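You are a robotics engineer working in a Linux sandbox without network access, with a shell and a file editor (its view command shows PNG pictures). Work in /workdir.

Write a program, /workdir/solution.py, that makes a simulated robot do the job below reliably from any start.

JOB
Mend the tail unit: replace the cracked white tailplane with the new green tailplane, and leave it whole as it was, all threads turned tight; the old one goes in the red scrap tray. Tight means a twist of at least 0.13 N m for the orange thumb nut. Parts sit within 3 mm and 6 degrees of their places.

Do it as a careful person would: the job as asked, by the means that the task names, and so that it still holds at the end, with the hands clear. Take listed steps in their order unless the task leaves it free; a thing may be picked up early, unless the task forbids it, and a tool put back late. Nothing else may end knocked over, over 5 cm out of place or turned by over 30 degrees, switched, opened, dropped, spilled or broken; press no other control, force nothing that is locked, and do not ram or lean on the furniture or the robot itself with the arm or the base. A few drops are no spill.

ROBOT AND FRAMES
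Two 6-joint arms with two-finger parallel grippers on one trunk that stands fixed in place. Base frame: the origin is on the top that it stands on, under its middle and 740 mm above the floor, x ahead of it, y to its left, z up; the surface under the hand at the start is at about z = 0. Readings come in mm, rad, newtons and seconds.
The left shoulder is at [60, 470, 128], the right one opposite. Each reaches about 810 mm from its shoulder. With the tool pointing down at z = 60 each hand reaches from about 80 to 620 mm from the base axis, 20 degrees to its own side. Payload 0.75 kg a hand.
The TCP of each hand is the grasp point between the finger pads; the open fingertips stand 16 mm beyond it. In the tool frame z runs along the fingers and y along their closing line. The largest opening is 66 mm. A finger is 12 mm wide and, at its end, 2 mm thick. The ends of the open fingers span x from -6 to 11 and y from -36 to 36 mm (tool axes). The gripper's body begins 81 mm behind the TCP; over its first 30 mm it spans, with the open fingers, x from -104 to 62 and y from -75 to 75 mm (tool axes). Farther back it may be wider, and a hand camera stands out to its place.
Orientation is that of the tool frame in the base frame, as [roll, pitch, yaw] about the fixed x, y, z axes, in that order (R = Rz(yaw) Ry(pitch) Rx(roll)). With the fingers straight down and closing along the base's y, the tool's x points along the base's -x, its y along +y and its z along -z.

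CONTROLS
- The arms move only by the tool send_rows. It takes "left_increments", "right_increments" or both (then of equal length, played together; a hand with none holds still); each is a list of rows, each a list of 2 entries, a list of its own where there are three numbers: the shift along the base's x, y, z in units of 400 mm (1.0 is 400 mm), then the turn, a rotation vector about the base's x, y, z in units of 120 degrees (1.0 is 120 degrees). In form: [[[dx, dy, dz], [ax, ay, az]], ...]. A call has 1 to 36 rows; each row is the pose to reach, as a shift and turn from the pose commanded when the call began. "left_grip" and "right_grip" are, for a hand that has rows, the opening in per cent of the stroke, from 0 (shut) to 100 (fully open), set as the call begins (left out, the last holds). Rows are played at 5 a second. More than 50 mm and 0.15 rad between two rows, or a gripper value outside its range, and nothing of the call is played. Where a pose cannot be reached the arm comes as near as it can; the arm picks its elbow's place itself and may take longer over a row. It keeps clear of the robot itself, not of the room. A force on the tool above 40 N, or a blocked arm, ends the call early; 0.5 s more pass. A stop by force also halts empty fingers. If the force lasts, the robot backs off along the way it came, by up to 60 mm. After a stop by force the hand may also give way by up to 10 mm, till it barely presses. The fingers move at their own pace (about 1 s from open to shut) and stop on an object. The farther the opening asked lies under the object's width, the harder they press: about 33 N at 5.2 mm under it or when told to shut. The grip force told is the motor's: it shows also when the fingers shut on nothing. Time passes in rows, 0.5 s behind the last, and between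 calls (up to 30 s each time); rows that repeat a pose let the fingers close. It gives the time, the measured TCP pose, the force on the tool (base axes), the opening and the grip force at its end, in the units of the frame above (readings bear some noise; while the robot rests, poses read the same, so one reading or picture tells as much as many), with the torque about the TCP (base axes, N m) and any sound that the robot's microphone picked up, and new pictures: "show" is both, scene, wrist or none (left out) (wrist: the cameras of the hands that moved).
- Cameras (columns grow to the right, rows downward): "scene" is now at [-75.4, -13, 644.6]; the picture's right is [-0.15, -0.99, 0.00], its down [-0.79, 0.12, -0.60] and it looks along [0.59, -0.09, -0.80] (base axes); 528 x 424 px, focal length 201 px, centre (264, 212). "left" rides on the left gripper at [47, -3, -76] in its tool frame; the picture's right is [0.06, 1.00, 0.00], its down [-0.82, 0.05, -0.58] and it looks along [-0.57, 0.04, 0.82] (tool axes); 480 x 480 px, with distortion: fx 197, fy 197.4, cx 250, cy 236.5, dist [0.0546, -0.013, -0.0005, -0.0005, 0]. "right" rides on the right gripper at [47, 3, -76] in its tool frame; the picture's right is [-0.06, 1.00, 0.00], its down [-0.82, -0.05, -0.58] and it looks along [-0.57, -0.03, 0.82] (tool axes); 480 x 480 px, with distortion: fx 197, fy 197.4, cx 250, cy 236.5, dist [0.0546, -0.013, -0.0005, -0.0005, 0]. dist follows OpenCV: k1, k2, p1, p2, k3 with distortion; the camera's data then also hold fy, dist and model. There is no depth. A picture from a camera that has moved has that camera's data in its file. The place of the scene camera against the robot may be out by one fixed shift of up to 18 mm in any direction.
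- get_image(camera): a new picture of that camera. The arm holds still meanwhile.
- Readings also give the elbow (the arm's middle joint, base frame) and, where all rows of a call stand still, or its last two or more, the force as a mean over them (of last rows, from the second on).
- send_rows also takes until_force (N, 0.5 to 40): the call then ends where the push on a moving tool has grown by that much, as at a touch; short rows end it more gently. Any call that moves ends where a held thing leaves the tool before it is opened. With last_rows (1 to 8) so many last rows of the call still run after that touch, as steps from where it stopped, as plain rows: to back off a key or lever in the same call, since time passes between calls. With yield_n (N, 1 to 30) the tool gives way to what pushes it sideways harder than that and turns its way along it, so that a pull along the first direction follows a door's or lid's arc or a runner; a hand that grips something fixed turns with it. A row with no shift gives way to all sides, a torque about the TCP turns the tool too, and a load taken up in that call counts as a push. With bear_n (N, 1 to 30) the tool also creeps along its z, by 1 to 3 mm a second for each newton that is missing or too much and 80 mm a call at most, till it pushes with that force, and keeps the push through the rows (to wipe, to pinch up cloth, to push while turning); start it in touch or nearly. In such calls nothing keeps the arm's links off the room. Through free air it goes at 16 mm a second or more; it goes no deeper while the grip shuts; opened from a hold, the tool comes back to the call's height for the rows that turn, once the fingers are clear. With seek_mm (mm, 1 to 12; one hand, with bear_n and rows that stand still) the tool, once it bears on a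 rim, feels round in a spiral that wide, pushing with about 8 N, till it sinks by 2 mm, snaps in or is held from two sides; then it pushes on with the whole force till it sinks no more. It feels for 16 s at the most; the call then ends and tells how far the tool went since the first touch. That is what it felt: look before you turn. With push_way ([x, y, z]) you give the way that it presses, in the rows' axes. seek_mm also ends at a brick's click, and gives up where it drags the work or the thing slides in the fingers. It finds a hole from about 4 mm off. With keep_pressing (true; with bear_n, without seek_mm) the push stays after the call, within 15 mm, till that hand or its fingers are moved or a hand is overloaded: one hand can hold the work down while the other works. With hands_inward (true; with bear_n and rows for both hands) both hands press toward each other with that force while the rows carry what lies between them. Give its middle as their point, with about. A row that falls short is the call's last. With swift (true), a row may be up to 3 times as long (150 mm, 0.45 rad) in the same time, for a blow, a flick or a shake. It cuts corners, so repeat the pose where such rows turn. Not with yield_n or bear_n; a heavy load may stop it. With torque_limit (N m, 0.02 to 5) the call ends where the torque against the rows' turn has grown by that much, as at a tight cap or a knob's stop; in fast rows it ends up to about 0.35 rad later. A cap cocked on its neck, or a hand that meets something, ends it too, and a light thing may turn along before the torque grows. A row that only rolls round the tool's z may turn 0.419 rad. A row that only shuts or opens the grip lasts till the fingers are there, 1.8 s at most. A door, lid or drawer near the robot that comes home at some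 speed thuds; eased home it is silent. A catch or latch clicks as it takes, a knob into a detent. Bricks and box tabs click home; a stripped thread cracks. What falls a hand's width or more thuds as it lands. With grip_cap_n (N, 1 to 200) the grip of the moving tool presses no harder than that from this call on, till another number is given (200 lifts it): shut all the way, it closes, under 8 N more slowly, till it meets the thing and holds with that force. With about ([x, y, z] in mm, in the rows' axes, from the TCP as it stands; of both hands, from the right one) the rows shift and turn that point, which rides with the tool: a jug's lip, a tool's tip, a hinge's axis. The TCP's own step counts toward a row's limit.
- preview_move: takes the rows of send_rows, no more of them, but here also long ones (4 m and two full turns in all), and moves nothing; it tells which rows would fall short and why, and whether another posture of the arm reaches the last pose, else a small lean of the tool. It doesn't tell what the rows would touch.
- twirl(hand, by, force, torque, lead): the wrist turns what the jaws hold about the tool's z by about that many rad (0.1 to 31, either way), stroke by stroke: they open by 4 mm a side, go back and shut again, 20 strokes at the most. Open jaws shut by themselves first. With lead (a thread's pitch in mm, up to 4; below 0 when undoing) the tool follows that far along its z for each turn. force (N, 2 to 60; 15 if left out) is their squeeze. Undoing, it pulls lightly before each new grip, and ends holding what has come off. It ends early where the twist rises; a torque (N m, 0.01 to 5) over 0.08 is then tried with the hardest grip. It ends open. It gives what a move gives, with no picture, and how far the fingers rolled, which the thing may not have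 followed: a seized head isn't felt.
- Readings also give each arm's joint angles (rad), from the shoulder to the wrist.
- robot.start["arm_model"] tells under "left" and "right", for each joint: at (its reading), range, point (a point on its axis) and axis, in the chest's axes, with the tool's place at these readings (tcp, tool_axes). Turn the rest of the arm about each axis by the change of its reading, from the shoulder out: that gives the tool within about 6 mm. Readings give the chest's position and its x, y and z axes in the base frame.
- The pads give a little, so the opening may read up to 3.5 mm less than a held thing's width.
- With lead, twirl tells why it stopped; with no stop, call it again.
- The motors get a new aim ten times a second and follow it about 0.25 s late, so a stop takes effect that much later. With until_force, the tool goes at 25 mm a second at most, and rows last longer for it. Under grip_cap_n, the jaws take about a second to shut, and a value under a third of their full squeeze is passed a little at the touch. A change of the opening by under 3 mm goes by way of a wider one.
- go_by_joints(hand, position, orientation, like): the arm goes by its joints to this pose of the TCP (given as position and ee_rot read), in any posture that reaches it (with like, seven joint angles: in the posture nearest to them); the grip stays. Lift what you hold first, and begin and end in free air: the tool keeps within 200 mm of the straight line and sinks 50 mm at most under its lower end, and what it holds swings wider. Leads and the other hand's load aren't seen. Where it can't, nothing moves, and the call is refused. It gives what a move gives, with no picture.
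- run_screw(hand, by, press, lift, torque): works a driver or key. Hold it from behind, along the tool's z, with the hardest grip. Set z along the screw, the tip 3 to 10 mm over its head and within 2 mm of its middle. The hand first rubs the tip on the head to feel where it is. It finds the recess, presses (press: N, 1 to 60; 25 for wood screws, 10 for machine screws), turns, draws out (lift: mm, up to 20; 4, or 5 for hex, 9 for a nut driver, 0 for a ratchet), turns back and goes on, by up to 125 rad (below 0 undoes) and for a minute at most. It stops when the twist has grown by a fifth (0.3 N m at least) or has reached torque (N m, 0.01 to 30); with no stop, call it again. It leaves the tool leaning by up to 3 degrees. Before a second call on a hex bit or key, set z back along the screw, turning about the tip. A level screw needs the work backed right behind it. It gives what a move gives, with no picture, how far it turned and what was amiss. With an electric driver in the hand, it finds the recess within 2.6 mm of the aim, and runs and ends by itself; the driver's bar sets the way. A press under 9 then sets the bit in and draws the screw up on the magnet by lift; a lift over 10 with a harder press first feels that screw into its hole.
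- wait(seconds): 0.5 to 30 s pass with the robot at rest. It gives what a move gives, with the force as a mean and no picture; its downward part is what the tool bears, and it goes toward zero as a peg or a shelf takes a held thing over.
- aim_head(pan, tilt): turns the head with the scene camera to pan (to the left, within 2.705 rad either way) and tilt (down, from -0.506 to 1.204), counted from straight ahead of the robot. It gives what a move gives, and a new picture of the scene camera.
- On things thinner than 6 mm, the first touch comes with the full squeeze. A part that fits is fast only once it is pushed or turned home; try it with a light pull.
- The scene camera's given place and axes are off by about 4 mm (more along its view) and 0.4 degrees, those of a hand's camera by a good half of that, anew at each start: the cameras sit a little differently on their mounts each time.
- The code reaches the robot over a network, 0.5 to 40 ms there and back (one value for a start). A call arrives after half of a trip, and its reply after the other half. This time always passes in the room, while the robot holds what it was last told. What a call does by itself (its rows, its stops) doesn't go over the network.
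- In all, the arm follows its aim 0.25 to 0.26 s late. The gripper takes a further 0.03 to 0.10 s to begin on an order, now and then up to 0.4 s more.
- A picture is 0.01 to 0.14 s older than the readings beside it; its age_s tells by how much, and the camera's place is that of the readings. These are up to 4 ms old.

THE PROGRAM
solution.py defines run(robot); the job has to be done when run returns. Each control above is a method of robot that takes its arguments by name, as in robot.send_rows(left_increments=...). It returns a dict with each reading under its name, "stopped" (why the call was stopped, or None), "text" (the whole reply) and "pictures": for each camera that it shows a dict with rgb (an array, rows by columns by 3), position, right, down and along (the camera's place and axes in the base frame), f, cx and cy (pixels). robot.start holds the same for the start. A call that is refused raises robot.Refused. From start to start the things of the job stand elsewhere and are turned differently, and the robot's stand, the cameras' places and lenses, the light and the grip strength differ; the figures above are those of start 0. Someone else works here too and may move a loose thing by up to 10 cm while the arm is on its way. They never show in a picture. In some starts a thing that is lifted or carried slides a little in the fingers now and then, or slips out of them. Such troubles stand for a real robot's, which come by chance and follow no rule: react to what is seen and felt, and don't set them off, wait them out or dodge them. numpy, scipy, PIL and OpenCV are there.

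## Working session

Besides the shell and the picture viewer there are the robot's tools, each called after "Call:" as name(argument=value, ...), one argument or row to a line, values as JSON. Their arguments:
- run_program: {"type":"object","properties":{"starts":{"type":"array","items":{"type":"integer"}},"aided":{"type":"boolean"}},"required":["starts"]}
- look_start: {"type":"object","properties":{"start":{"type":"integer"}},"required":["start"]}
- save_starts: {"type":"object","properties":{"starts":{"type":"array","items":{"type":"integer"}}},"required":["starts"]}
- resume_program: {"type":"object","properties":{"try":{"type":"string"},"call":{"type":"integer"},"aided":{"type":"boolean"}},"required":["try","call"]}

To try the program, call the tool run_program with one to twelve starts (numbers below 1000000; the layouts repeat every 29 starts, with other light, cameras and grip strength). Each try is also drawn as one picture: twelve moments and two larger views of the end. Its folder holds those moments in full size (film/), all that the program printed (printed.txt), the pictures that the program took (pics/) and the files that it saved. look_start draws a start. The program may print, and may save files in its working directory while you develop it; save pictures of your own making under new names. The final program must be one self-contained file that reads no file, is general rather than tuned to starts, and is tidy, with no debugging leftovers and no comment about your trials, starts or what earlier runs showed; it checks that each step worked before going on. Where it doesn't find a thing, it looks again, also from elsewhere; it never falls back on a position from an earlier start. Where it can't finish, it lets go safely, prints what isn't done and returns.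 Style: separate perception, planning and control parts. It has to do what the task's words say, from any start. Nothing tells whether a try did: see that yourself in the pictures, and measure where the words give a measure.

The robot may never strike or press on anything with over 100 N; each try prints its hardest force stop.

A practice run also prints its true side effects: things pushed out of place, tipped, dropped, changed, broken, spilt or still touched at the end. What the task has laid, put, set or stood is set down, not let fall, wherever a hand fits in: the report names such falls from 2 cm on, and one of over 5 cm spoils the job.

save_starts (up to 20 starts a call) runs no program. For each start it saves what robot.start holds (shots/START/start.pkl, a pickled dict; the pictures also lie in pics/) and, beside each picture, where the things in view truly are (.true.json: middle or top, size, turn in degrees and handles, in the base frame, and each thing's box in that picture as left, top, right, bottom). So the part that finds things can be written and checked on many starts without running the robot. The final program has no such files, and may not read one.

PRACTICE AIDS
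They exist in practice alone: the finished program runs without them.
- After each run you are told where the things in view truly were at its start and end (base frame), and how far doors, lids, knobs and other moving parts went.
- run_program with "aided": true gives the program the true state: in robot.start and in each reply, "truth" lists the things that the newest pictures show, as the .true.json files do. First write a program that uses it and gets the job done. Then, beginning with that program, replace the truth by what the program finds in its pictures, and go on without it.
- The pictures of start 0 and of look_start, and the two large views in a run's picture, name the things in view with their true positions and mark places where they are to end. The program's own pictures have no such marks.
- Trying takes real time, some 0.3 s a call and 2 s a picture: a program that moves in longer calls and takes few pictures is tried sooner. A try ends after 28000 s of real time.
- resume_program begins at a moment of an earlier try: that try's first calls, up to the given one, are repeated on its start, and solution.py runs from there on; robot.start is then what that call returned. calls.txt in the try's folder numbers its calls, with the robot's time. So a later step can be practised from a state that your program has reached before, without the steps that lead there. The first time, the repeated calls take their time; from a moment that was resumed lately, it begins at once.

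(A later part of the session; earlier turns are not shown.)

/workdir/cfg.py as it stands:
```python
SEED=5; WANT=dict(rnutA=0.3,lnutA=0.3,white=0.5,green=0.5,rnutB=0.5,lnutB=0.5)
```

```bash
cd /workdir && cat src/c_things.py
```

```text
# ----------------------------------------------------------------------------
# Perception: the things of the job (a thing's frame lies in the middle of its top)
# ----------------------------------------------------------------------------

NUT_HEIGHT = 14.0
PLANE_THICKNESS = 7.0
HOLES = np.array([[0.0, -26.0, 0.0], [0.0, 26.0, 0.0]])
STUD_RADIUS = 2.5
STUD_HEIGHT = 19.0
TRAY_HEIGHT = 30.0
TRAY_FLOOR = 4.0
WORK_AREA = np.array([[-260.0, -540.0], [220.0, 540.0]])
CELL = 2.5
HOLE_POINTS = 20

# How far a thing may be from where it is expected: shifts and turns in its own axes.
LEVEL = [8, 8, 0, 0, 0, 0.1]
PUSHED = [14, 14, 0, 0, 0, 0.15]
LYING = [8, 8, 4, 0.05, 0.1, 0.1]
STANDING = [5, 5, 0, 0, 0, 0]
UPRIGHT = [5, 5, 5, 0, 0, 0]
PLANE_IN_HAND = [1.5, 6, 2, 0.15, 0.03, 0.02]
NUT_IN_HAND = [3, 1, 3, 0, 0, 0]


def ring(radius, count=48):
    angles = np.linspace(0, 2 * math.pi, count, endpoint=False)
    return radius * np.column_stack([np.cos(angles), np.sin(angles)])


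def at_height(points, height):
    return np.column_stack([points, np.full(len(points), height)])


def mirrored(half):
    """A counter-clockwise outline from its half on the side of positive y."""
    half = np.array(half, float)
    return np.vstack([half, half[::-1] * [1, -1]])


def hue_mask(image, hues, saturation, brightness):
    hue, strength, value = np.moveaxis(cv2.cvtColor(cv2.GaussianBlur(image, (0, 0), 0.8), cv2.COLOR_RGB2HSV), 2, 0)
    return ((hue - hues[0]) % 360 < hues[1] - hues[0]) & (strength > saturation) & (value > brightness)


def orange(image):
    glaring = ndi.binary_erosion(hue_mask(image, (11, 33), 0.28, 150))
    return hue_mask(image, (11, 30), 0.55, 35) | glaring


def red(image):
    return hue_mask(image, (-10, 11), 0.55, 40)


def green(image):
    return hue_mask(image, (62, 100), 0.55, 35)


def white(image):
    return ~hue_mask(image, (0, 360), 0.42, 0) & (image[..., 0] > np.maximum(image[..., 2], 105))


def dark(image):
    return cv2.GaussianBlur(image, (0, 0), 0.8).max(2) < 62


def bare_board(view):
    """An image that is 1 where the board's own colour shows, -1 on other things, and 0 on the fingers."""
    smooth = cv2.medianBlur(view.image, 5) + 1
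    tint = np.log(smooth[..., 2:] / smooth[..., :2])
    spots = np.mgrid[-130:131:10, -390:391:10].reshape(2, -1).T
    pixels = view.project(at_height(spots, BOARD_TOP))
    tints = sample(tint, pixels[view.shows(pixels) & (sample(np.float32(view.hidden), pixels) < 0.5)])
    usual = np.median(tints[tints[:, 0] >= np.median(tints[:, 0])], 0) if len(tints) else np.full(2, np.inf)
    return np.where((tint > usual - [0.2, 0.15]).all(2), 1.0, -1.0) * ~view.hidden


class Shape:
    """An upright prism of one colour. `contrast` weighs red, green and blue so that it stands out."""

    REACH = 8.0

    def __init__(self, name, corners, sides, colour, contrast, holes=(), painted=None, quorum=0.6):
        self.name, self.corners, self.colour, self.quorum = name, corners, colour, quorum
        self.contrast = np.float32(contrast)
        points, outward, lows = [], [], []
        for number, (first, last) in enumerate(zip(corners, np.roll(corners, -1, 0))):
            count = math.ceil(length(last - first) / 4)
            points += [first + (last - first) * (k + 0.5) / count for k in range(count)]
            outward += [unit(last - first)[::-1] * [1, -1]] * count
            lows += [sides[number != painted]] * count
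        for centre, radius in holes:
            points += list(centre + ring(radius, HOLE_POINTS))
            outward += list(-ring(1.0, HOLE_POINTS))
            lows += [sides[0]] * HOLE_POINTS
        self.points, self.outward, self.lows = at_height(points, sides[0]), at_height(outward, 0.0), np.array(lows)

    def edges(self, frame, eye):
        """Points of the outline as seen from the eye, and their directions."""
        facing = ((carry(inverse(frame), eye) - self.points) * self.outward).sum(1) > 0
        points = np.column_stack([self.points[:, :2], np.where(facing, self.lows, self.points[:, 2])])
        return carry(frame, points), np.cross(self.outward, [0, 0, 1]) @ frame[:3, :3].T

    @lru_cache(maxsize=16)
    def layers(self, view):
        """A layer in which the shape is bright, and the places where fingers may hide it."""
        return view.image @ self.contrast, np.float32(dark(view.image) & ~self.colour(view.image))

    def trace(self, view, frame, reach):
        """Seeks the outline in a picture. Gives a function that tells for any frame nearby how many pixels
        its outline lies off the edges found, and for each point whether it is clear, and whether in sight."""
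        layer, hidden = self.layers(view)
        points, ways = self.edges(frame, view.pose[:3, 3])
        pixels, normals = view.outline(points, ways)
        found, slope = find_steps(layer, pixels, normals, reach)
        visible = view.shows(pixels) & (sample(hidden, pixels + 2 * normals) < 0.5)
        local = carry(inverse(frame), points)
        return lambda trial: ((found - view.project(carry(trial, local))) * normals).sum(1), visible & (slope > 4), visible

    def fit(self, views, guess, play, reach=None):
        """The frame that lays the outline on the pictures' edges, and the share of it that agrees.

        `play` tells how far each shift and turn (in the guess's axes) may differ from the guess.
        """
        play, step, widest = np.maximum(play, [0.01] * 3 + [1e-4] * 3), np.zeros(6), reach or self.REACH
        for reach in (widest, (widest + 3) / 2, 3.0, 2.5):
            gauges, clear, visible = zip(*(self.trace(view, stepped(guess, step), reach) for view in views))
            clear, visible = np.concatenate(clear), np.concatenate(visible)
            if clear.sum() < 20:
                return guess, 0.0

            def misfit(trial):
                frame = stepped(guess, trial)
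                return np.r_[np.concatenate([gauge(frame) for gauge in gauges]) * clear, 0.3 * trial / play]

            result = least_squares(misfit, step, loss="soft_l1" if reach > 3 else "cauchy", f_scale=reach / 6,
                                   x_scale=np.minimum(play, [1, 1, 1, 0.02, 0.02, 0.02]), max_nfev=12)
            step = result.x
        return stepped(guess, step), (clear & (np.abs(result.fun[:-6]) < 0.9)).sum() / max(visible.sum(), 30)

    @lru_cache(maxsize=16)
    def evidence(self, view):
        """An image that is 1 on the shape's colour, -1 elsewhere, and 0 on the fingers."""
        colour = self.colour(view.image)
        return np.float32(colour) - (~colour & ~view.hidden)

    def parting(self, view, frame, steps, blur):
        """For each step from the frame: how well the outline there parts the shape from the rest."""
        points, ways = (values[::2] for values in self.edges(frame, view.pose[:3, 3]))
        normals = blur * view.outline(points, ways)[1]
        pixels = view.project(carry(frame, carry_by_each(steps, carry(inverse(frame), points))))
        soft = cv2.GaussianBlur(self.evidence(view), (0, 0), 0.7 * blur)
        return ((sample(soft, pixels + normals) - sample(soft, pixels - normals)) * view.shows(pixels)).sum(1)

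    def match(self, views, guess, play):
        """Like fit, but it first narrows in on the shape from a wide spread of trial frames."""
        chance, limit = np.random.default_rng(0), 3 * np.array(play, float)
        steps = chance.normal(0, play, (600, 6))
        for blur in np.geomspace(8, 1, 14):
            best = steps[np.argsort(-sum(self.parting(view, guess, steps, blur) for view in views))[:40]]
            steps = best.mean(0) + 0.25 * chance.normal(size=(300, len(best))) @ (best - best.mean(0))
            steps = np.clip(steps, -limit, limit)
        return self.fit(views, stepped(guess, best.mean(0)), play, 5.0)

    def locate(self, views, guess, play, wider=None):
        """The shape's frame near the guess, or None. Where it fits badly, it is given the wider play."""
        frame, share = self.fit(views, guess, play)
        if share < 0.85 and wider is not None:
            matched = self.match(views, guess, wider)
            self.alt = (share, matched[1])  #D
            frame, share = matched if matched[1] > share + 0.08 else (frame, share)
        self.share = share  #D
        return frame if share >= self.quorum else None

    def stencils(self, yaw):
        """The shape from above, and a band around it, as weights."""
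        corners = carry(flat([0, 0, 0], yaw), at_height(self.corners, 0.0))[:, :2] / CELL
        half = np.ceil(np.abs(corners).max(0)).astype(int) + 6
        inside = np.zeros(2 * half + 1, np.uint8)
        cv2.fillPoly(inside, [np.int32(16 * (corners + half)[:, ::-1])], 1, shift=4)
        distance = ndi.distance_transform_edt(1 - inside)
        band = (distance > 1.5) & (distance < 4.5)
        return np.float32(inside / inside.sum()), np.float32(band / band.sum())

    def search(self, view, heights):
        """The rough frame at which the shape lies level anywhere in the picture, or None."""
        evidence = self.evidence(view)
        xs, ys = (np.arange(low, high, CELL) for low, high in WORK_AREA.T)
        best, found = 0.6, None
        for height in heights:
            pixels = view.project(np.stack(np.meshgrid(xs, ys, [height], indexing="ij"), -1)[:, :, 0])
            above = np.float32(sample(evidence, pixels) * view.shows(pixels))
            for yaw in np.radians(np.arange(-180, 180, 5)):
                inside, band = (cv2.filter2D(above, -1, weights, borderType=cv2.BORDER_CONSTANT)
                                for weights in self.stencils(yaw))
                scores = np.minimum(inside, -band) + 0.2 * (inside - band)
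                row, column = np.unravel_index(scores.argmax(), scores.shape)
                if scores[row, column] > best:
                    best, found = scores[row, column], flat([xs[row], ys[column], height], yaw)
        self.score = best  #D
        return found


class Studs(Shape):
    """Bright upright studs; the frame lies in the face that they rise from."""

    REACH = 4.5

    def __init__(self, feet, height, contrast, quorum):
        super().__init__("stud", ring(STUD_RADIUS, 20), (height - 0.5, 0.0), None, contrast, quorum=quorum)
        self.feet, self.height = feet, height

    def edges(self, frame, eye):
        points, ways = [], []
        for foot in (frame @ flat(foot) for foot in self.feet):
            ends, turns = super().edges(foot, eye)
            across = unit(np.cross(eye - foot[:3, 3], foot[:3, 2]))
            rises = np.outer(np.arange(1.0, self.height - 1), foot[:3, 2])
            points += [ends] + [foot[:3, 3] + side * STUD_RADIUS * across + rises for side in (-1, 1)]
            ways += [turns] + [np.tile(side * foot[:3, 2], (len(rises), 1)) for side in (-1, 1)]
        return np.vstack(points), np.vstack(ways)

    def layers(self, view):
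        return self.evidence(view), np.zeros(view.image.shape[:2])

    def evidence(self, view):
        return 16 * np.sqrt(np.minimum(view.image @ self.contrast, 150))


class Plane(Shape):
    """A tailplane, given by half its outline. One that has been dropped may lean on something at any angle."""

    FALLEN = np.array([20, 35, 25, 0.35, 0.5, 0.25])

    def __init__(self, name, half, colour, contrast, **options):
        holes = [(hole[:2], 2.8) for hole in HOLES]
        super().__init__(name, mirrored(half), (0, -PLANE_THICKNESS), colour, contrast, holes, **options)
        self.rim = slice(0, -len(holes) * HOLE_POINTS, 4)
        self.end_for_end = flat([self.corners[:, 0].min() + self.corners[:, 0].max(), 0, 0], math.pi)

    def cover(self, view, frame, steps, blur):
        """For each step from the frame: how much more of the plane's colour shows inside the outline than outside."""
        soft, sums = cv2.GaussianBlur(self.evidence(view), (0, 0), 0.5 * blur), []
        for distance in (-min(1.5 * blur, 9), 1.5 * blur):
            points = (self.points + distance * self.outward)[self.rim] - [0, 0, PLANE_THICKNESS / 2]
            pixels = view.project(carry(frame, carry_by_each(steps, points)))
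            sums.append((sample(soft, pixels) * view.shows(pixels)).sum(1))
        return sums[0] - sums[1]

    def match_fallen(self, views, guess):
        """Like match, for a plane that lies anyhow near the guess."""
        chance = np.random.default_rng(0)
        steps = chance.normal(0, self.FALLEN, (4000, 6))
        for blur in np.geomspace(10, 3, 8):
            best = steps[np.argsort(-sum(self.cover(view, guess, steps, blur) for view in views))[:50]]
            steps = np.vstack([best, chance.normal(np.repeat(best, 19, 0), 0.03 * blur * self.FALLEN)])
        rough, play = stepped(guess, best[0]), [5, 10, 6, 0.08, 0.25, 0.04]
        return best_fit(self.match(views, frame, play) for frame in (rough, rough @ self.end_for_end))


def best_fit(fits):
    return max(fits, key=lambda fit: fit[1])


PLANE_OUTLINE = [(26, 40), (20, 127.5), (2, 130), (-11, 124), (-19, 100), (-26, 40)]
NUT = Shape("thumb nut", ring(10.5), (0, -10), orange, (1, -1, 0))
OLD_PLANE = Plane("white tailplane", PLANE_OUTLINE, white, (0.7, 0.3, 0), quorum=0.35)
NEW_PLANE = Plane("green tailplane", [(12, 128.5)] + PLANE_OUTLINE[2:], green, (-0.5, 1, -0.5), painted=9, quorum=0.45)
BARE_STUDS = Studs(HOLES, STUD_HEIGHT, (1, 0, 0), quorum=0.75)
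STUD_END = Studs(np.zeros((1, 3)), STUD_HEIGHT - PLANE_THICKNESS, (0, 0, 1), quorum=0.55)
TRAY = Shape("scrap tray", mirrored([(52, 148), (46, 154), (-46, 154), (-52, 148)]), (0, -25), red, (1, -1, 0),
             quorum=0.5)
NUT_BODY = [np.vstack([at_height(ring(radius, 24), height) for height in ends])
            for radius, ends in ((10.5, (0, -10)), (6.5, (-10, -NUT_HEIGHT)))]
NUT_POSTURES = [tipped(0, 0), tipped(math.pi, 0)] + [
    tipped(tilt, yaw) for tilt in (math.pi / 4, math.pi / 2) for yaw in np.radians(np.arange(0, 360, 10))]


def head_of(nut):
    """The middle of the head of a nut with this frame."""
    return carry(nut, [0, 0, -5])


class OrangeSpot:
    """An orange patch of a picture. Compared with drawings of a nut, it tells how and where one lies."""

    SIZE = 48

    def __init__(self, view, mask):
        self.area = int(mask.sum())
        self.middle = np.array(ndi.center_of_mass(mask))[::-1]
        self.way, beside, below = unit(view.rays(self.middle + [[0, 0], [1, 0], [0, 1]]) @ view.pose[:3, :3].T)
        self.eye = view.pose[:3, 3]
        self.distance = math.sqrt(365 / (self.area * length(np.cross(beside - self.way, below - self.way))))
        across = unit(np.cross(self.way, [0, 1, 0]))
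        self.axes = np.array([across, np.cross(self.way, across)])
        self.gain = 1.4 * self.distance
        cells = (np.stack(np.meshgrid(*[np.arange(self.SIZE)] * 2), -1) - self.SIZE / 2) / self.gain
        pixels = view.project(self.eye + self.distance * (self.way + cells @ self.axes))
        self.outline = sample(np.float32(mask), pixels)
        light = sample(view.image[..., 0], pixels) / np.median(view.image[mask][:, 0])
        core = sample(ndi.distance_transform_edt(mask), pixels) > 0.17 * math.sqrt(self.area)
        self.patch = self.outline * np.where(core, np.minimum(light / 0.85, 1), 1)

    def covers(self, frame, margin):
        """Whether the patch lies where a nut with this frame would be seen."""
        return length(np.cross(head_of(frame) - self.eye, self.way)) < margin

    def draw(self, frame):
        """A nut's outline in this patch, and the same with its dark bore."""
        canvas, drawings = np.zeros((4 * self.SIZE, 4 * self.SIZE), np.float32), []
        bore = at_height(ring(2.6, 16), -NUT_HEIGHT * (frame[:3, 2] @ self.way > 0))
        for points, shade in ((NUT_BODY[0], 1.0), (NUT_BODY[1], 1.0), (bore, 0.3)):
            ways = carry(frame, points) - self.eye
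            cells = ways @ self.axes.T / (ways @ self.way)[:, None] * self.gain + self.SIZE / 2
            cv2.fillConvexPoly(canvas, cv2.convexHull(np.int32(64 * cells + 24)), shade, shift=4)
            drawings.append(cv2.resize(canvas, None, fx=0.25, fy=0.25, interpolation=cv2.INTER_AREA))
        return drawings[1:]

    def compare(self, posture):
        """How much a nut in this posture differs from the patch, and the frame where it fits best."""
        middle = self.eye + self.distance * self.way
        for _ in range(3):
            frame = pose(posture, middle + 5 * posture[:, 2])
            outline, patch = self.draw(frame)
            shift = np.subtract(ndi.center_of_mass(self.outline), ndi.center_of_mass(outline))[::-1]
            middle = middle + shift @ self.axes * length(middle - self.eye) / self.gain
            middle = self.eye + (middle - self.eye) * math.sqrt(outline.sum() / self.outline.sum())
        return (cv2.GaussianBlur(np.float32(patch - self.patch), (0, 0), 1.0) ** 2).sum() / self.outline.sum(), frame

    def at_height(self, height):
        return self.eye + self.way * (height - self.eye[2]) / self.way[2]

    def as_nut(self, floor, doubt):
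        """The frame of the nut that the patch shows, or None.

        The nut lies on the floor if it seems to, within the share `doubt` of its distance.
        """
        difference, frame = min((self.compare(posture) for posture in NUT_POSTURES), key=lambda result: result[0])
        gap = carry(frame, np.vstack(NUT_BODY))[:, 2].min() - floor
        if abs(gap) < doubt * self.distance:
            frame = shifted(frame, -gap * self.way / self.way[2])
        self.difference = difference  #D
        return frame if difference < 0.06 else None


def orange_spots(view):
    """The orange patches that may be nuts lying about the work place."""
    labels, count = ndi.label(ndi.binary_fill_holes(orange(view.image)))
    sizes = np.bincount(labels.ravel())
    spots = [OrangeSpot(view, labels == number) for number in range(1, count + 1) if 50 < sizes[number] < 6000]
    places = [spot.eye + spot.distance * spot.way for spot in spots]
    return [spot for spot, place in zip(spots, places)
            if -25 < place[2] < 130 and ((place[:2] > WORK_AREA[0]) & (place[:2] < WORK_AREA[1])).all()]


def standing_nut(view, guess):
    """Refines the frame of a nut that seems upright. From near by, a low head tells that it is upside down."""
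    seen = NUT.locate([view], guess, UPRIGHT) if view.located and apart(view.pose, guess) < 160 else None
    if seen is not None and seen[2, 3] < guess[2, 3] - 2:
        return pose(tipped(math.pi, 0), seen[:3, 3] - [0, 0, 10])
    seen = NUT.locate([view], guess, STANDING)
    return guess if seen is None else seen


def nut_pair(view, height):
    """The frame between two upright nuts that stand as far apart as the studs, or None."""
    guesses = [flat(spot.at_height(height - 5) + [0, 0, 5]) for spot in orange_spots(view)]
    fits = [NUT.fit([view], guess, [20, 20, 0, 0, 0, 0], 5) for guess in guesses]
    for one, other in itertools.combinations([frame for frame, share in fits if share > NUT.quorum], 2):
        if abs(apart(one, other) - length(HOLES[1] - HOLES[0])) < 3:
            way = (one - other)[:3, 3] * np.sign((one - other)[1, 3])
            return flat((one + other)[:3, 3] / 2, math.atan2(-way[0], way[1]))
    return None
```

```bash
cd /workdir && cat src/d_plan.py src/e_arm.py
```

```text
# ----------------------------------------------------------------------------
# Planning: what stands where, grasps, places and the choice of the arm (in the board's frame)
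# ----------------------------------------------------------------------------

STUDS_ON_BOARD = np.array([-20.0, 0.0])
SADDLE_TOP = 79.0
PLANE_TOP = SADDLE_TOP + PLANE_THICKNESS
NUT_TOP = PLANE_TOP + NUT_HEIGHT
RACK_TOP = 29.0
PITCH = 0.8
THREAD = 6 * 2 * math.pi
UNDONE = -2.5
CLEAR_HEIGHT = 175.0
NUT_OPENING = 34.0
NUT_DEPTH = 3.5
LOWEST_CLASP = PLANE_TOP + 20.5
STROKE = 66.0
APPROACH = 24.0

# Boxes, each from its lowest to its highest corner, in the frame of the thing that they make up.
BOOM_BOXES = [((-19, -37, -12), (19, 37, 0)), ((-115, -6, -22), (128, 6, -6)), ((68, -4, -15), (128, 4, 68)),
              ((-88, -15, -62), (-62, 15, 0)), ((-100, -50, -70), (0, 50, -57))]
BOOM_BOXES += [(hole + [-3, -3, 0], hole + [3, 3, STUD_HEIGHT]) for hole in HOLES]
PLANE_BOXES = [((-26, -130, -PLANE_THICKNESS), (26, 130, 0))]
TRAY_BOXES = [((-53, -155, -TRAY_HEIGHT), (-49, 155, 0)), ((49, -155, -TRAY_HEIGHT), (53, 155, 0)),
              ((-53, -155, -TRAY_HEIGHT), (53, -151, 0)), ((-53, 151, -TRAY_HEIGHT), (53, 155, 0))]
RACK_BOXES = [((-22, y - 5, -27), (22, y + 5, -PLANE_THICKNESS)) for y in (-65, 65)]
LEAFLET_BOXES = [((0, -300, -20), (100, 300, 330))]
LEAFLET = pose(tipped(0.55, 0), [165, 0, 0])


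class Trouble(Exception):
    """A step did not go as planned."""


class OutOfReach(Trouble):
    """A thing is nowhere in sight, or lies where the fingers don't fit."""


class Part:
    """A loose thing of the job.

    `frame` is where it was last seen; `lost` tells that it may be elsewhere; `views` show it from several sides.
    """

    def __init__(self, shape, stud=None):
        self.shape, self.frame, self.lost, self.views = shape, None, True, []
        self.stud, self.parked = stud, False
        self.screwed = None if stud is None else THREAD


class Scene:
    """What is known of the work place. A nut's `screwed` is its turn onto the stud, None when it is off."""

    def __init__(self):
        self.saddle = self.origin = self.tray = self.rack = None
        self.nuts = [Part(NUT, stud) for stud in HOLES]
        self.old, self.new = Part(OLD_PLANE), Part(NEW_PLANE)
        self.fitted = self.old

    @property
    def seat(self):
        return raised(self.saddle, PLANE_THICKNESS)

    def stud_of(self, nut):
        """Where the nut's stud rises from the plane."""
        return self.seat @ flat(nut.stud)

    def on_stud(self, nut, screwed):
        """The nut's frame when it is screwed on that far."""
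        return raised(self.stud_of(nut), NUT_HEIGHT + PITCH * np.clip(THREAD - screwed, 0, THREAD) / (2 * math.pi))

    def place(self, part, frame):
        """Notes where a part has been seen. The boom moves with what sits on its studs."""
        if part is self.fitted:
            self.saddle = levelled(frame, SADDLE_TOP)
        elif part.screwed is not None:
            self.saddle = shifted(self.saddle, (frame - self.stud_of(part))[:3, 3] * [1, 1, 0])
        part.frame, part.lost = frame, False

    def expected(self, part):
        if part is self.fitted:
            return self.seat
        return part.frame if part.screwed is None else self.on_stud(part, part.screwed)

    def in_tray(self, points):
        return self.tray is not None and (np.abs(carry(inverse(self.tray), points)[..., :2]) < [52, 155]).all()

    @property
    def scrapped(self):
        """Whether the old plane has been seen lying down in the tray."""
        corners = at_height(OLD_PLANE.corners * 0.95, 0.0)
        return self.fitted is not self.old and self.in_tray(carry(self.old.frame, corners)) and self.old.frame[2, 3] < 30

    def on_fitted_plane(self, point):
        local = carry(inverse(self.seat), point)
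        return self.fitted is not None and local[2] > -15 and (np.abs(local[:2]) < [26, 130]).all()

    def floor_under(self, point):
        if self.on_fitted_plane(point):
            return PLANE_TOP
        if self.in_tray(point):
            return BOARD_TOP + TRAY_FLOOR
        return BOARD_TOP if (np.abs(point[:2]) < BOARD_HALF + 4).all() else 0.0

    def above_floor(self, goal, opening):
        """The tool pose, raised as far as is needed to keep the fingertips off what is under them."""
        tips = carry(goal, fingertips(opening))
        return raised(goal, max(0.0, *(self.floor_under(tip) + 1 - tip[2] for tip in tips)))

    def nut_at(self, spot):
        """The frame of the loose nut that an orange patch shows, or None."""
        if self.on_fitted_plane(spot.at_height(PLANE_TOP + 7)):
            return spot.as_nut(PLANE_TOP, 0.3)
        return spot.as_nut(self.floor_under(spot.at_height(BOARD_TOP + 7)), 0.055)

    def obstacles(self, besides):
        """Frames with their boxes, of all that a hand must keep clear of."""
        things = [(self.saddle, BOOM_BOXES), (self.tray, TRAY_BOXES), (self.rack, RACK_BOXES), (LEAFLET, LEAFLET_BOXES)]
        things += [(self.expected(plane), PLANE_BOXES) for plane in (self.old, self.new) if plane is not besides]
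        return [(frame, np.array(boxes, float)) for frame, boxes in things if frame is not None]


def lies_at(plane, place, margin):
    """Whether a plane lies at this place, within so many millimetres at its holes."""
    return np.linalg.norm(carry(plane, HOLES) - carry(place, HOLES), axis=1).max() < margin


def over(thing, height, yaw=0.0):
    """The tool pose with the fingers straight down, this far above a thing's top."""
    return downward(thing[:3, 3] + [0, 0, height], yaw)


def clasp_pose(scene, nut, yaw):
    """The tool pose that takes a nut on its stud. Closing fingers nudge the unit: toward where it first stood."""
    goal = over(nut.frame, max(NUT_DEPTH, LOWEST_CLASP - nut.frame[2, 3]), yaw)
    astray = (carry(scene.origin, nut.stud) - goal[:3, 3]) @ goal[:3, 1]
    return shifted(goal, np.clip(astray / 2, -0.9, 0.9) * goal[:3, 1])


def backed(goal, distance):
    return shifted(goal, -distance * goal[:3, 2])


def overhead(goal):
    return raised(goal, max(0.0, CLEAR_HEIGHT - goal[2, 3]))


def fingertips(opening):
    return np.array([[x, y, 16] for x in (-2, 9) for y in (-opening / 2, opening / 2)])


def hand_points(opening):
    """Points on the fingers and on the underside of the gripper's body, in the tool frame."""
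    tip, root = np.array([[-2, 0, 16], [9, 2.4, 16]]), np.array([[-29, 8, -60], [23, 33, -60]])
    corners = np.array(list(itertools.product((0, 0.5, 1), (0, 1), (0,))))
    finger = np.vstack([low + corners * (high - low) for low, high in np.linspace(tip, root, 12)]) + [0, opening / 2, 0]
    body = at_height(np.mgrid[-104:63:15, -75:76:15].reshape(2, -1).T, -78.0)
    return np.vstack([finger, finger * [1, -1, 1], body])


def crowding(goal, opening, obstacles):
    """By how many millimetres the hand comes too near to something on its way down to the goal."""
    way = [goal, backed(goal, 10)] + [raised(backed(goal, APPROACH), height) for height in (0, 15, 30, 50, 75)]
    points = np.vstack([carry(frame, hand_points(opening)) for frame in way])
    gap = np.inf
    for frame, boxes in obstacles:
        local = carry(inverse(frame), points)[:, None]
        gap = min(gap, np.maximum(boxes[:, 0] - local, local - boxes[:, 1]).max(2).min())
    return max(0.0, 4 - gap)


def strain(arm, *goals):
    """How far the arm passes its comfortable limits at these poses and when lifted clear above them."""
    worst = 0.0
    for goal, bent in [(goal, 1.0) for goal in goals] + [(overhead(goal), 0.6) for goal in goals]:
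        angles = arm.angles_at(goal)
        elbow = bent - angles[ELBOW] if angles[ELBOW] > STRETCHED + 0.05 else 2.0
        worst = max(worst, elbow, abs(angles[BEND] - 0.9) - 1.1, abs(wrapped(angles[WRIST])) - 2.8)
    return worst


def cheapest(options, further_cost):
    """The option (cost, ...) that costs least in all; the further cost is reckoned only where it can matter."""
    best = (math.inf,)
    for cost, *option in sorted(options, key=lambda option: option[0]):
        if cost >= best[0]:
            break
        best = min(best, (cost + further_cost(*option), *option), key=lambda option: option[0])
    return best


def lookouts(arm):
    """Poses from which the hand's camera sees its half of the board and the table around it."""
    places = ((0, 250), (-70, 230), (-50, 130), (-130, 130), (-130, 330), (100, 150), (100, 330))
    return [downward([x, y * arm.sign, 260]) for x, y in places]


def viewpoint(arm, thing):
    """A pose clear above a thing, or as far behind it as the arm's reach demands."""
    places = [overhead(over(shifted(thing, [-back, 0, 0]), 0)) for back in range(0, 200, 20)]
    return min(places, key=lambda place: max(strain(arm, place), 0.2))


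def home(arm):
    return lookouts(arm)[0]


def nearest_arm(arms, *places):
    return min(arms, key=lambda arm: max(arm.distance_to(place) for place in places))


def parking_spots(arm):
    """Places for a nut on the arm's side of the board, the best first."""
    places = ((-35, 220), (-35, 290), (-35, 170), (-100, 290), (-100, 220), (-100, 140))
    return [flat([x, y * arm.sign, BOARD_TOP + NUT_HEIGHT]) for x, y in places]


def bareness(view, bare, points):
    """From -1 to 1: how much of the board at these points the picture shows to be free."""
    pixels = view.project(at_height(points[:, :2], BOARD_TOP))
    return (sample(bare, pixels) * view.shows(pixels)).mean()


def upright_pitch(held):
    """The hand's pitch that stands a held nut up, as far as the gripper's body stays off the board."""
    angle = math.atan2(held[0, 2], -held[2, 2])
    return float(np.clip(angle - 2 * math.pi * (angle > 2), -0.84, 0.45))


def nut_release(scene, held, spot):
    """The tool pose that sets a held nut down on the board at this spot, as upright as may be."""
    goal = downward([0, 0, 0], 0, upright_pitch(held))
    body = carry(goal @ held, np.vstack(NUT_BODY))
    goal = shifted(goal, np.r_[spot[:2, 3] - body[:, :2].mean(0), BOARD_TOP - 0.5 - body[:, 2].min()])
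    return scene.above_floor(goal, NUT_OPENING)


def held_squarely(held):
    """Whether a held nut stands along the tool's axis, well in between the fingertips."""
    return held[2, 2] < -0.99 and length(held[:3, 3] - [0, 0, NUT_DEPTH]) < 3.5


def nut_grasp(arms, scene, nut, view):
    """The arm and the tool pose that take a nut by its head, so that the hand can stand it up."""
    axis, head = nut.frame[:3, 2], head_of(nut.frame)
    obstacles, floor, bare = scene.obstacles(nut), scene.floor_under(head), bare_board(view)
    first = math.atan2(axis[1], axis[0]) if math.hypot(*axis[:2]) > 0.3 else 0.0
    options = []
    for yaw, pitch in itertools.product(first + np.radians(np.arange(0, 360, 15)), (0, 0.22, 0.44, -0.22, -0.44, -0.8)):
        goal = scene.above_floor(backed(downward(head, yaw, pitch), NUT_DEPTH + 5), NUT_OPENING)
        held = inverse(goal) @ nut.frame
        tilt = tilt_of(downward([0, 0, 0], 0, upright_pitch(held)) @ held)
        tips = np.vstack([carry(goal, fingertips(opening)) for opening in (NUT_OPENING, NUT_OPENING + 8)])
        footing = max(0.0, 0.7 - bareness(view, bare, tips)) * (floor == BOARD_TOP)
        askew = abs(held[1, 2]) > 0.15
        cost = abs(pitch) + 0.1 * abs(wrapped(yaw)) + 3 * max(0.0, tilt - 0.4) + 0.3 * footing + 3 * askew
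        options += [(cost + 0.002 * arm.distance_to(scene.stud_of(nut)), arm, goal) for arm in arms]

    def hindrance(arm, goal):
        return 2 * crowding(goal, NUT_OPENING, obstacles) + 20 * strain(arm, goal)

    _, arm, goal = cheapest(options, hindrance)
    if crowding(goal, NUT_OPENING, obstacles) > 5 or strain(arm, goal) > 0.5:
        raise OutOfReach("a thumb nut lies where the fingers don't fit")
    return arm, goal


def chord_grasp(end, span, lean, roll):
    """A tool pose in a plane's frame: the fingers span the chord, with the camera toward one end."""
    rotation = turn([0, roll, 0]) @ turn([-end * lean, 0, 0])
    return pose(rotation, [0, span * end, 0]) @ downward([0, 0, 0], -end * math.pi / 2)


def plane_grasp(arms, scene, plane, target, usual_only=False):
    """The arm, and its tool pose in the plane's frame, that can take a plane to the target.

    The usual grasp lies beside the boom and leans outward, which lengthens the reach.
    """
    obstacles = scene.obstacles(plane)
    levelling = float(np.clip(math.atan2(plane.frame[2, 0], plane.frame[2, 2]), -0.6, 0.6))
    choices = [(16,), (0.25, 0.4), (0,)]
    if not usual_only:
        choices = [(16, -16, 45, -45, 70, -70), (0.25, 0.45, 0.65, 0, -0.25), {0, round(levelling, 1)}]
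    options = []
    for arm, end, span, lean, roll in itertools.product(arms, (1, -1), *choices):
        wanted = plane.frame @ chord_grasp(end, span, lean, roll)
        goal = scene.above_floor(wanted, STROKE)
        inward = end * arm.sign * target[1, 1] < 0
        cost = abs(lean - 0.25) + abs(span - 16) / 100 + 3 * abs(roll) + inward
        cost += apart(goal, wanted) / 5 + 20 * max(0, 0.8 + goal[2, 2])
        options.append((cost, arm, inverse(plane.frame) @ goal))

    def hindrance(arm, grasp):
        return crowding(plane.frame @ grasp, STROKE, obstacles) + 10 * strain(arm, plane.frame @ grasp, target @ grasp)

    cost, arm, grasp = cheapest(options, hindrance)
    note('  plane grasp', arm.side, fr(grasp), 'cost %.2f' % cost, 'crowd %.1f' % crowding(plane.frame @ grasp, STROKE, obstacles))  #D
    if cost > (3.5 if usual_only else 12):
        raise OutOfReach(f"the {plane.shape.name} lies where the fingers don't fit")
    return arm, grasp


def way_out(scene, plane, hand):
    """The shift toward the hand's side that brings a plane out from under the boom, if it lies there."""
    points = carry(inverse(scene.saddle) @ plane, at_height(np.mgrid[-26:27:13, -130:131:10].reshape(2, -1).T, 0.0))
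    side, distance = np.sign((inverse(scene.saddle) @ hand)[1, 3]), 0.0
    for low, high in BOOM_BOXES:
        lower = points[(points[:, 0] > low[0] - 5) & (points[:, 0] < high[0] + 5) & (points[:, 2] < low[2])]
        if (np.abs(lower[:, 1]) < high[1] + 5).any():
            distance = max(distance, high[1] + 30 - (side * lower[:, 1]).min())
    return side * distance * scene.saddle[:3, 1]


def tray_place(tray, plane):
    """Where a plane lies in the middle of the tray, turned as little as possible."""
    yaw = yaw_of(plane) + wrapped(2 * (yaw_of(tray) - yaw_of(plane))) / 2
    return flat(tray[:3, 3] + [0, 0, TRAY_FLOOR + PLANE_THICKNESS - TRAY_HEIGHT], yaw)


# ----------------------------------------------------------------------------
# Control: one arm
# ----------------------------------------------------------------------------

MOVING_JOINTS = [0, 1, 3, 4, 5, 6]
SHOULDER, ELBOW, BEND, WRIST = 1, 2, 4, 5
WRIST_RANGE = 2.9
STRETCHED = 0.3


class Chain:
    """The arm's kinematics in the base frame. The wrist's angle counts clockwise from above."""

    def __init__(self, start, side):
        model = start["arm_model"][side]
        chest = pose(orthonormal(np.array(start["chest axes"]).T), start["chest position"])
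        axes = unit(np.array(model["axis"])[MOVING_JOINTS]) @ chest[:3, :3].T
        self.points = carry(chest, np.array(model["point"])[MOVING_JOINTS])
        self.tool = chest @ pose(orthonormal(np.array(model["tool_axes"]).T), model["tcp"])
        self.signs = np.r_[np.ones(WRIST), np.sign(axes[WRIST] @ self.tool[:3, 2])]
        self.axes = axes * self.signs[:, None]
        self.home = self.angles_of(model["at"])

    def angles_of(self, readings):
        return np.array(readings)[MOVING_JOINTS] * self.signs

    def forward(self, angles):
        """The tool's pose and its Jacobian."""
        frame, axes, points = np.eye(4), [], []
        for axis, point, rotation in zip(self.axes, self.points, turn(self.axes * (angles - self.home)[:, None])):
            axes.append(frame[:3, :3] @ axis)
            points.append(carry(frame, point))
            frame = frame @ pose(rotation, point - rotation @ point)
        frame, axes = frame @ self.tool, np.array(axes)
        return frame, np.vstack([np.cross(axes, frame[:3, 3] - np.array(points)).T, axes.T])

    def solve(self, goal, angles, still_shoulder=False):
        """Joint angles for a pose. With the shoulder kept still, the tool leans a little instead."""
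        angles = np.array(angles, float)
        weights = np.array([1, 1, 0.15, 25, 25, 25]) if still_shoulder else np.ones(6)
        for _ in range(25):
            frame, jacobian = self.forward(angles)
            if still_shoulder:
                jacobian[:, SHOULDER] = 0
            step = np.linalg.lstsq(jacobian * weights[:, None], offset(goal, frame) * weights, rcond=None)[0]
            angles += step / max(1.0, np.abs(step).max() / 0.4)
            angles[ELBOW] = max(angles[ELBOW], STRETCHED)
            if np.abs(step).max() < 1e-4:
                break
        return angles

    def command_for(self, angles, ways=0.0):
        """What the soft joints must be told in order to end at these angles, moving these ways."""
        wrist = carry(self.forward(angles)[0], [0, 0, -150])
        reach = (length((wrist - self.points[SHOULDER])[:2]) - 400) / 100
        sag = np.array([0, -19 - 5.4 * reach, -6.9 - 1.35 * reach, 0, 0.4 + 1.1 * reach, 0])
        play = np.array([2.1, 16.5 + 4.1 * reach, 7.5, 1.0, 3.5, 2.5])
        return angles + (sag + play * ways) / 1000


class Arm:
    """Moves one hand in the board's frame.

    `error` is what the hand's camera last showed to lie between the true pose and the one
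    that is read. `command` holds the joint angles of the pose that the robot aims at.
    `load` is the part in the fingers, and `held` its frame in the tool's.
    """

    def __init__(self, robot, side):
        self.robot, self.side = robot, side
        self.sign = 1 if side == "left" else -1
        self.chain = Chain(robot.start, side)
        self.mount = CAMERA_MOUNT[side]
        self.board = np.eye(4)
        self.error = np.zeros(6)
        self.load = self.held = None
        self.take(robot.start)
        self.command = self.angles

    def take(self, reply):
        """Notes the readings of a reply."""
        self.reply = reply
        self.reading = pose(Rotation.from_euler("xyz", reply[self.side + "_ee_rot"]).as_matrix(),
                            reply[self.side + "_position"])
        self.angles = self.chain.solve(self.reading, self.chain.angles_of(reply[self.side + "_joint angles"]))
        self.opening = reply[self.side + "_grip_width"]
        self.twist = reply[self.side + "_wrist_torque"][2]
        self.stopped = reply["stopped"]
        self.seen = None

    @property
    def pose(self):
        return displaced(inverse(self.board) @ self.reading, self.error)

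    def miss(self, goal):
        return offset(goal, self.pose)

    def shift_board(self, cell):
        """Moves the board's frame by whole grid cells, and takes the hand's misplacement into it."""
        self.board = shifted(self.board, cell - self.error[:3])
        self.error[:3] = 0
        self.seen = None

    def distance_to(self, frame):
        """How far a place lies from the shoulder, seen from above."""
        return length((carry(self.board, frame[:3, 3]) - self.chain.points[SHOULDER])[:2])

    def angles_at(self, goal, near=None, still_shoulder=False):
        return self.chain.solve(self.board @ displaced(goal, -self.error), self.angles if near is None else near,
                                still_shoulder)

    def aim_anew(self):
        """In free air: aims at the present pose outright, so that the command is known exactly."""
        command = self.chain.command_for(self.angles)
        goal = self.chain.forward(command)[0]
        self.take(self.robot.go_by_joints(
            hand=self.side, position=goal[:3, 3].tolist(), like=list(self.reply[self.side + "_joint angles"]),
            orientation=Rotation.from_matrix(goal[:3, :3]).as_euler("xyz").tolist()))
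        self.command = command

    def play(self, commands, opening=None, look=False, **options):
        """Sends joint commands as rows."""
        origin = self.chain.forward(self.command)[0]
        gap = offset(self.chain.forward(commands[0])[0], origin)
        lead_in = np.linspace(self.command, commands[0], 2 + int(max(length(gap[:3]) / 40, length(gap[3:]) / 0.13)))
        steps = [offset(self.chain.forward(command)[0], origin) for command in list(lead_in[1:-1]) + commands]
        options[self.side + "_increments"] = [[(step[:3] / 400).tolist(), (step[3:] / math.radians(120)).tolist()]
                                              for step in steps]
        if opening is not None:
            options[self.side + "_grip"] = float(np.clip(100 * opening / STROKE, 0, 100))
        if look:
            options["show"] = "wrist"
        self.take(self.robot.send_rows(**options))
        self.command = self.angles if self.stopped else commands[-1]
        if self.stopped:
            raise Trouble(self.stopped)

    def path(self, goal, stride, still_shoulder):
        """Joint commands that take the tool along the straight line to the goal."""
        start = self.pose
        whole = offset(goal, start)
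        count = max(1, math.ceil(max(length(whole[:3]) / stride, length(whole[3:]) / 0.09)))
        angles, commands = self.angles, []
        for number in range(1, count + 1):
            following = self.angles_at(displaced(start, whole * number / count), angles, still_shoulder)
            if following[ELBOW] <= STRETCHED:
                raise OutOfReach("a place lies beyond the arm's reach")
            ways = np.clip((following - angles) * count / 0.001, -1, 1)
            if number == 1 and count > 1:
                commands.append(self.chain.command_for(angles, ways))
            commands.append(self.chain.command_for(following, ways))
            angles = following
        return commands

    def move(self, goal, stride=22.0, still_shoulder=False, **options):
        """Goes straight to the goal; the wrist first turns the long way round where it must."""
        wrist = self.angles_at(goal)[WRIST]
        if abs(wrist) > WRIST_RANGE + 0.1:
            self.roll_to(wrapped(wrist))
        commands = self.path(goal, stride, still_shoulder)
        while len(commands) > 30:
            self.play(commands[:30])
            commands = self.path(goal, stride, still_shoulder)
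        self.play(commands + commands[-1:], **options)

    def settle(self, goal, within=0.6, height=1.5, tries=6):
        """Repeats small moves until the tool stands at the goal; tells whether it does."""
        for _ in range(tries):
            miss = self.miss(goal)
            if length(miss[:2]) < within and abs(miss[2]) < height and abs(miss[5]) < 0.012:
                return True
            self.move(goal, stride=5, still_shoulder=length(miss[:3]) < 8 and length(miss[3:5]) < 0.025)
        return False

    def grip(self, opening, force=200, **options):
        self.play([self.command] * 2, opening=opening, grip_cap_n=force, **options)

    def hold_for(self, goal, sink):
        """The command that keeps the hand at the goal, leaning down by `sink`, with the wrist as it is."""
        angles, lower = self.angles_at(goal), self.angles_at(raised(goal, -sink))
        command = self.chain.command_for(lower, np.clip((lower - angles) / 0.0005, -1, 1))
        return np.r_[command[:WRIST], self.command[WRIST]]

    def roll(self, angle, pace=0.4, hold=None, **options):
        """Turns the wrist alone, clockwise from above, while the other joints keep their command."""
        hold = self.command if hold is None else hold
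        shares = np.linspace(0, 1, max(1, math.ceil(abs(angle) / pace)) + 1)
        commands = [hold + angle * share * np.eye(6)[WRIST] for share in shares]
        waiting = [self.command] * 2 if "opening" in options else []
        self.play(waiting + commands + commands[-1:], **options)

    def roll_to(self, angle, **options):
        self.roll(angle - self.command[WRIST], **options)

    def travel(self, goal, **options):
        """Up, across above everything on the board, and down to the goal."""
        if self.pose[2, 3] < CLEAR_HEIGHT - 10:
            self.move(overhead(self.pose))
        if goal[2, 3] < CLEAR_HEIGHT - 1:
            self.move(overhead(goal))
        self.move(goal, **options)

    def look(self):
        """A picture from where the hand rests. The grid in it renews the hand's true pose."""
        if self.seen is None:
            if self.side not in (self.reply.get("pictures") or {}):
                self.play([self.command], look=True)
            view = View(self.reply["pictures"][self.side])
            view.pose = self.pose @ self.mount
            view.hidden = finger_mask(view, self.mount, self.opening)
            found = GridFit(view).solve()
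            view.located = found is not None
            if view.located:
                view.pose = found
                self.error = offset(found @ inverse(self.mount), inverse(self.board) @ self.reading)
            self.seen = view
        return self.seen
```

```bash
cd /workdir && ./mk.sh cfg.py inj.py && cat src/dbg.py && cat sres.py && cat odd.py && cat drift.py && cat tw.py
```

```text
import pickle, traceback, time
np.set_printoptions(precision=2, suppress=True, linewidth=200)
LOG = []; NOTES = []
def note(*a):
    NOTES.append('[%d] ' % len(LOG) + ' '.join(str(x) for x in a))
class Spy:
    def __init__(self, robot):
        self._r = robot; self.start = robot.start; self.Refused = robot.Refused
        LOG.append(('start', {}, robot.start))
    def __getattr__(self, name):
        f = getattr(self._r, name)
        def g(**kw):
            r = f(**kw)
            if name != 'preview_move': LOG.append((name, kw, r))
            return r
        return g
def dump():
    pickle.dump(LOG, open('log.pkl', 'wb')); open('notes.txt', 'w').write('\n'.join(NOTES) + '\n')
def truth(r, name):
    return [t for t in (r.get('truth') or []) if name in t['name']]
def show(arm, tag, goal=None):
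    p = arm.pose
    m = arm.miss(goal) if goal is not None else np.zeros(6)
    note(tag, arm.side[0], 'at', p[:3, 3], 'tilt', np.degrees(p[:2, 2]), 'yaw %.1f' % math.degrees(yaw_of(p)), 'miss', m[:3], np.degrees(m[3:]), 'F', arm.reply[arm.side + '_force'], 'Mz', arm.reply[arm.side + '_wrist_torque'][2], 'w', arm.opening, arm.reply['stopped'], 't', arm.reply['clock'])
def extra(r):
    return ' | '.join(l for l in r['text'].split('\n') if not any(l.startswith(k) for k in ('left_', 'right_', 'chest', 'head', 'clock', 'truth')))
def run(robot):
    try:
        experiment(Spy(robot))
    except Exception:
        note(traceback.format_exc()); print("EXC", traceback.format_exc().splitlines()[-1])
    finally:
        dump()
def dq(A): return np.round(1000 * (A.command - A.angles)).astype(int)
def tru(A, *names):
    b = [t for t in LOG[0][2].get('truth') or [] if 'board' in t['name']]
    b = np.r_[b[0]['centre'][:2], 0] if b else np.zeros(3)
    return [(t['name'].split()[-1][:4], (np.array(t['centre']) - b).tolist(), t['yaw'], t['tilt']) for n in names for t in truth(A.reply, n) if 'centre' in t]
def fr(F):
    return None if F is None else '%s %s' % (F[:3, 3], np.degrees(turn_of(F[:3, :3])))
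NAMES = {NUT: 'nut', OLD_PLANE: 'white', NEW_PLANE: 'green', TRAY: 'tray', BARE_STUDS: 'boom', STUD_END: 'boom '}
def near_truth(A, shape, guess):
    t = tru(A, NAMES[shape].strip())
    return min(t, key=lambda x: length(np.array(x[1]) - guess[:3, 3]))[1:] if t else None
def noted(tag, arm, shape, found, guess):
    alt = shape.__dict__.pop('alt', None)
    note('  ' + tag, NAMES[shape], arm.side[0], '' if arm.look().located else 'UNLOCATED', None if found is None else '%s %s d %s' % (found[:3, 3], np.degrees(turn_of(found[:3, :3])).round(1), (found - guess)[:3, 3].round(1)), 'share %.2f' % getattr(shape, 'share', 0), '' if alt is None else 'alt %.2f %.2f' % alt, near_truth(arm, shape, guess) or '')
def parts(job):
    return job.scene.nuts + [job.scene.old, job.scene.new]
def snapshot(job):
    P = parts(job); ix = lambda p: None if p is None else P.index(p)
    d = dict(done=job.__dict__.get('done', 0), saddle=job.scene.saddle, origin=job.scene.origin, tray=job.scene.tray, rack=job.scene.rack, fitted=ix(job.scene.fitted), twists=[job.twists[n] for n in job.scene.nuts],
             parts=[(p.frame, p.lost, p.screwed, p.parked) for p in P], arms=[dict(board=a.board, mount=a.mount, error=a.error, held=a.held, load=ix(a.load), command=a.command) for a in job.arms])
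    SNAPS.append((len(LOG) - 1, pickle.loads(pickle.dumps(d)))); pickle.dump(SNAPS, open('snaps.pkl', 'wb'))
SNAPS = []
import sys,glob,re
for d in sorted(glob.glob('runs/'+sys.argv[1]+'*')):
    print(d[5:]); cur=''
    for l in open(d+'/notes.txt'):
        l=re.sub(r' +',' ',l.strip()).replace('.0,',',').replace('.0]',']').replace("'",'').replace('[ ','[')
        if 'DROP' in l: cur='  '+re.sub(r'\.\d*','',l).replace('DROP ','').replace(' tailplane','').replace('thumb ','')
        elif 'found' in l and '->' not in cur: cur+=' -> '+re.search(r'\[\(.*?\)|\[None.*?\)|$',l).group(0)
        elif 'hunt' in l and 'None' not in l and '->' not in cur: cur+=' -> '+re.sub(r'\.\d*','',l.split('] [')[1]+']')
        elif 'TROUBLE' in l: cur+=' !'+l.split()[0]+' '.join(l.split('TROUBLE')[1].split()[-4:])[:30]
        elif 'RESULT' in l:
            m=re.search(r'boom, \[(.*?), (.*?),.*?\], (.*?),',l)
            print(cur,'=>',l.split()[2],'boom',*(m.groups() if m else ())); cur=''
    if cur: print(cur,'END')
import sys,glob,re,numpy as np
for d in sorted(sum([glob.glob('runs/'+a+'*') for a in sys.argv[1:]],[])):
    for l in open(d+'/notes.txt'):
        m=re.search(r' d \[(.*?)\]',l); odd=False
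        if m:
            v=np.abs(np.array(m.group(1).split(),float)).max()
            odd = v>(1.6 if 'load' in l else 3.2)
        if ' None share' in l or 'UNLOC' in l or 'TROUBLE' in l or 'mount False' in l: odd=True
        m=re.search(r'probe (\S+)',l)
        if m and float(m.group(1))<3.4: odd=True
        if odd: print(d[5:], re.sub(r' +',' ',l.strip())[:150])
"""drift.py RUNPREFIX: per-run summary"""
import sys,glob,pickle,re,math,numpy as np
for d in sorted(glob.glob('runs/'+sys.argv[1]+'*')):
    N=open(d+'/notes.txt').read().split('\n')
    S=pickle.load(open(d+'/snaps.pkl','rb')); out=[]
    for k in (3,9):
        s=[x[1]['saddle'] for x in S if x[1]['done']==k]
        if s: out.append('%.1f,%.1f,%.0f'%(s[0][0,3]+20,s[0][1,3],math.degrees(math.atan2(-s[0][0,1],s[0][1,1]))))
    st=[float(re.search(r'step (\S+)',l).group(1)) for l in N if '   step ' in l]
    ends=[a for a,b in zip(st,st[1:]+[-99]) if b<a]
    hs=[re.search(r'height \[.*? +(\S+?) *\]',l).group(1) for l in N if 'height [' in l]
    t=[l.split()[-1] for l in N if 'STEP DONE' in l][-1:]
    tr=[l.split()[0]+re.sub(' +',' ',re.split('TROUBLE|INJECT',l)[1].strip())[:45] for l in N if 'TROUBLE' in l and 'injected' not in l or 'INJECT' in l]
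    print(d[5:],' | '.join(out),'end',*ends,'h',*hs,'t',*t,tr, open(d+'/printed.txt').read().strip().split('\n')[-1][:40])
import sys,glob,pickle,numpy as np
np.set_printoptions(precision=2,suppress=True,linewidth=200)
rows=[]
for d in sorted(sum([glob.glob('runs/'+a+'*') for a in sys.argv[1:]],[])):
    S=pickle.load(open(d+'/snaps.pkl','rb'))[-1][1]
    for t in S['twists']:
        if len(t)>9:
            idle=np.median(t[:9]); rows.append((np.mean(t[-3:])-idle,idle,len(t),d[5:],np.array(t[-14:])))
rows.sort(key=lambda r:r[0])
print(len(rows),'final',np.percentile([r[0] for r in rows],[0,10,50,90,100]),'idle',np.percentile([r[1] for r in rows],[0,10,50,90,100]))
for r in rows[:4]+sorted(rows,key=lambda r:r[1])[:3]+sorted(rows,key=lambda r:r[1])[-2:]+rows[-2:]: print('%.3f %.2f %d %s'%r[:4],r[4])
```

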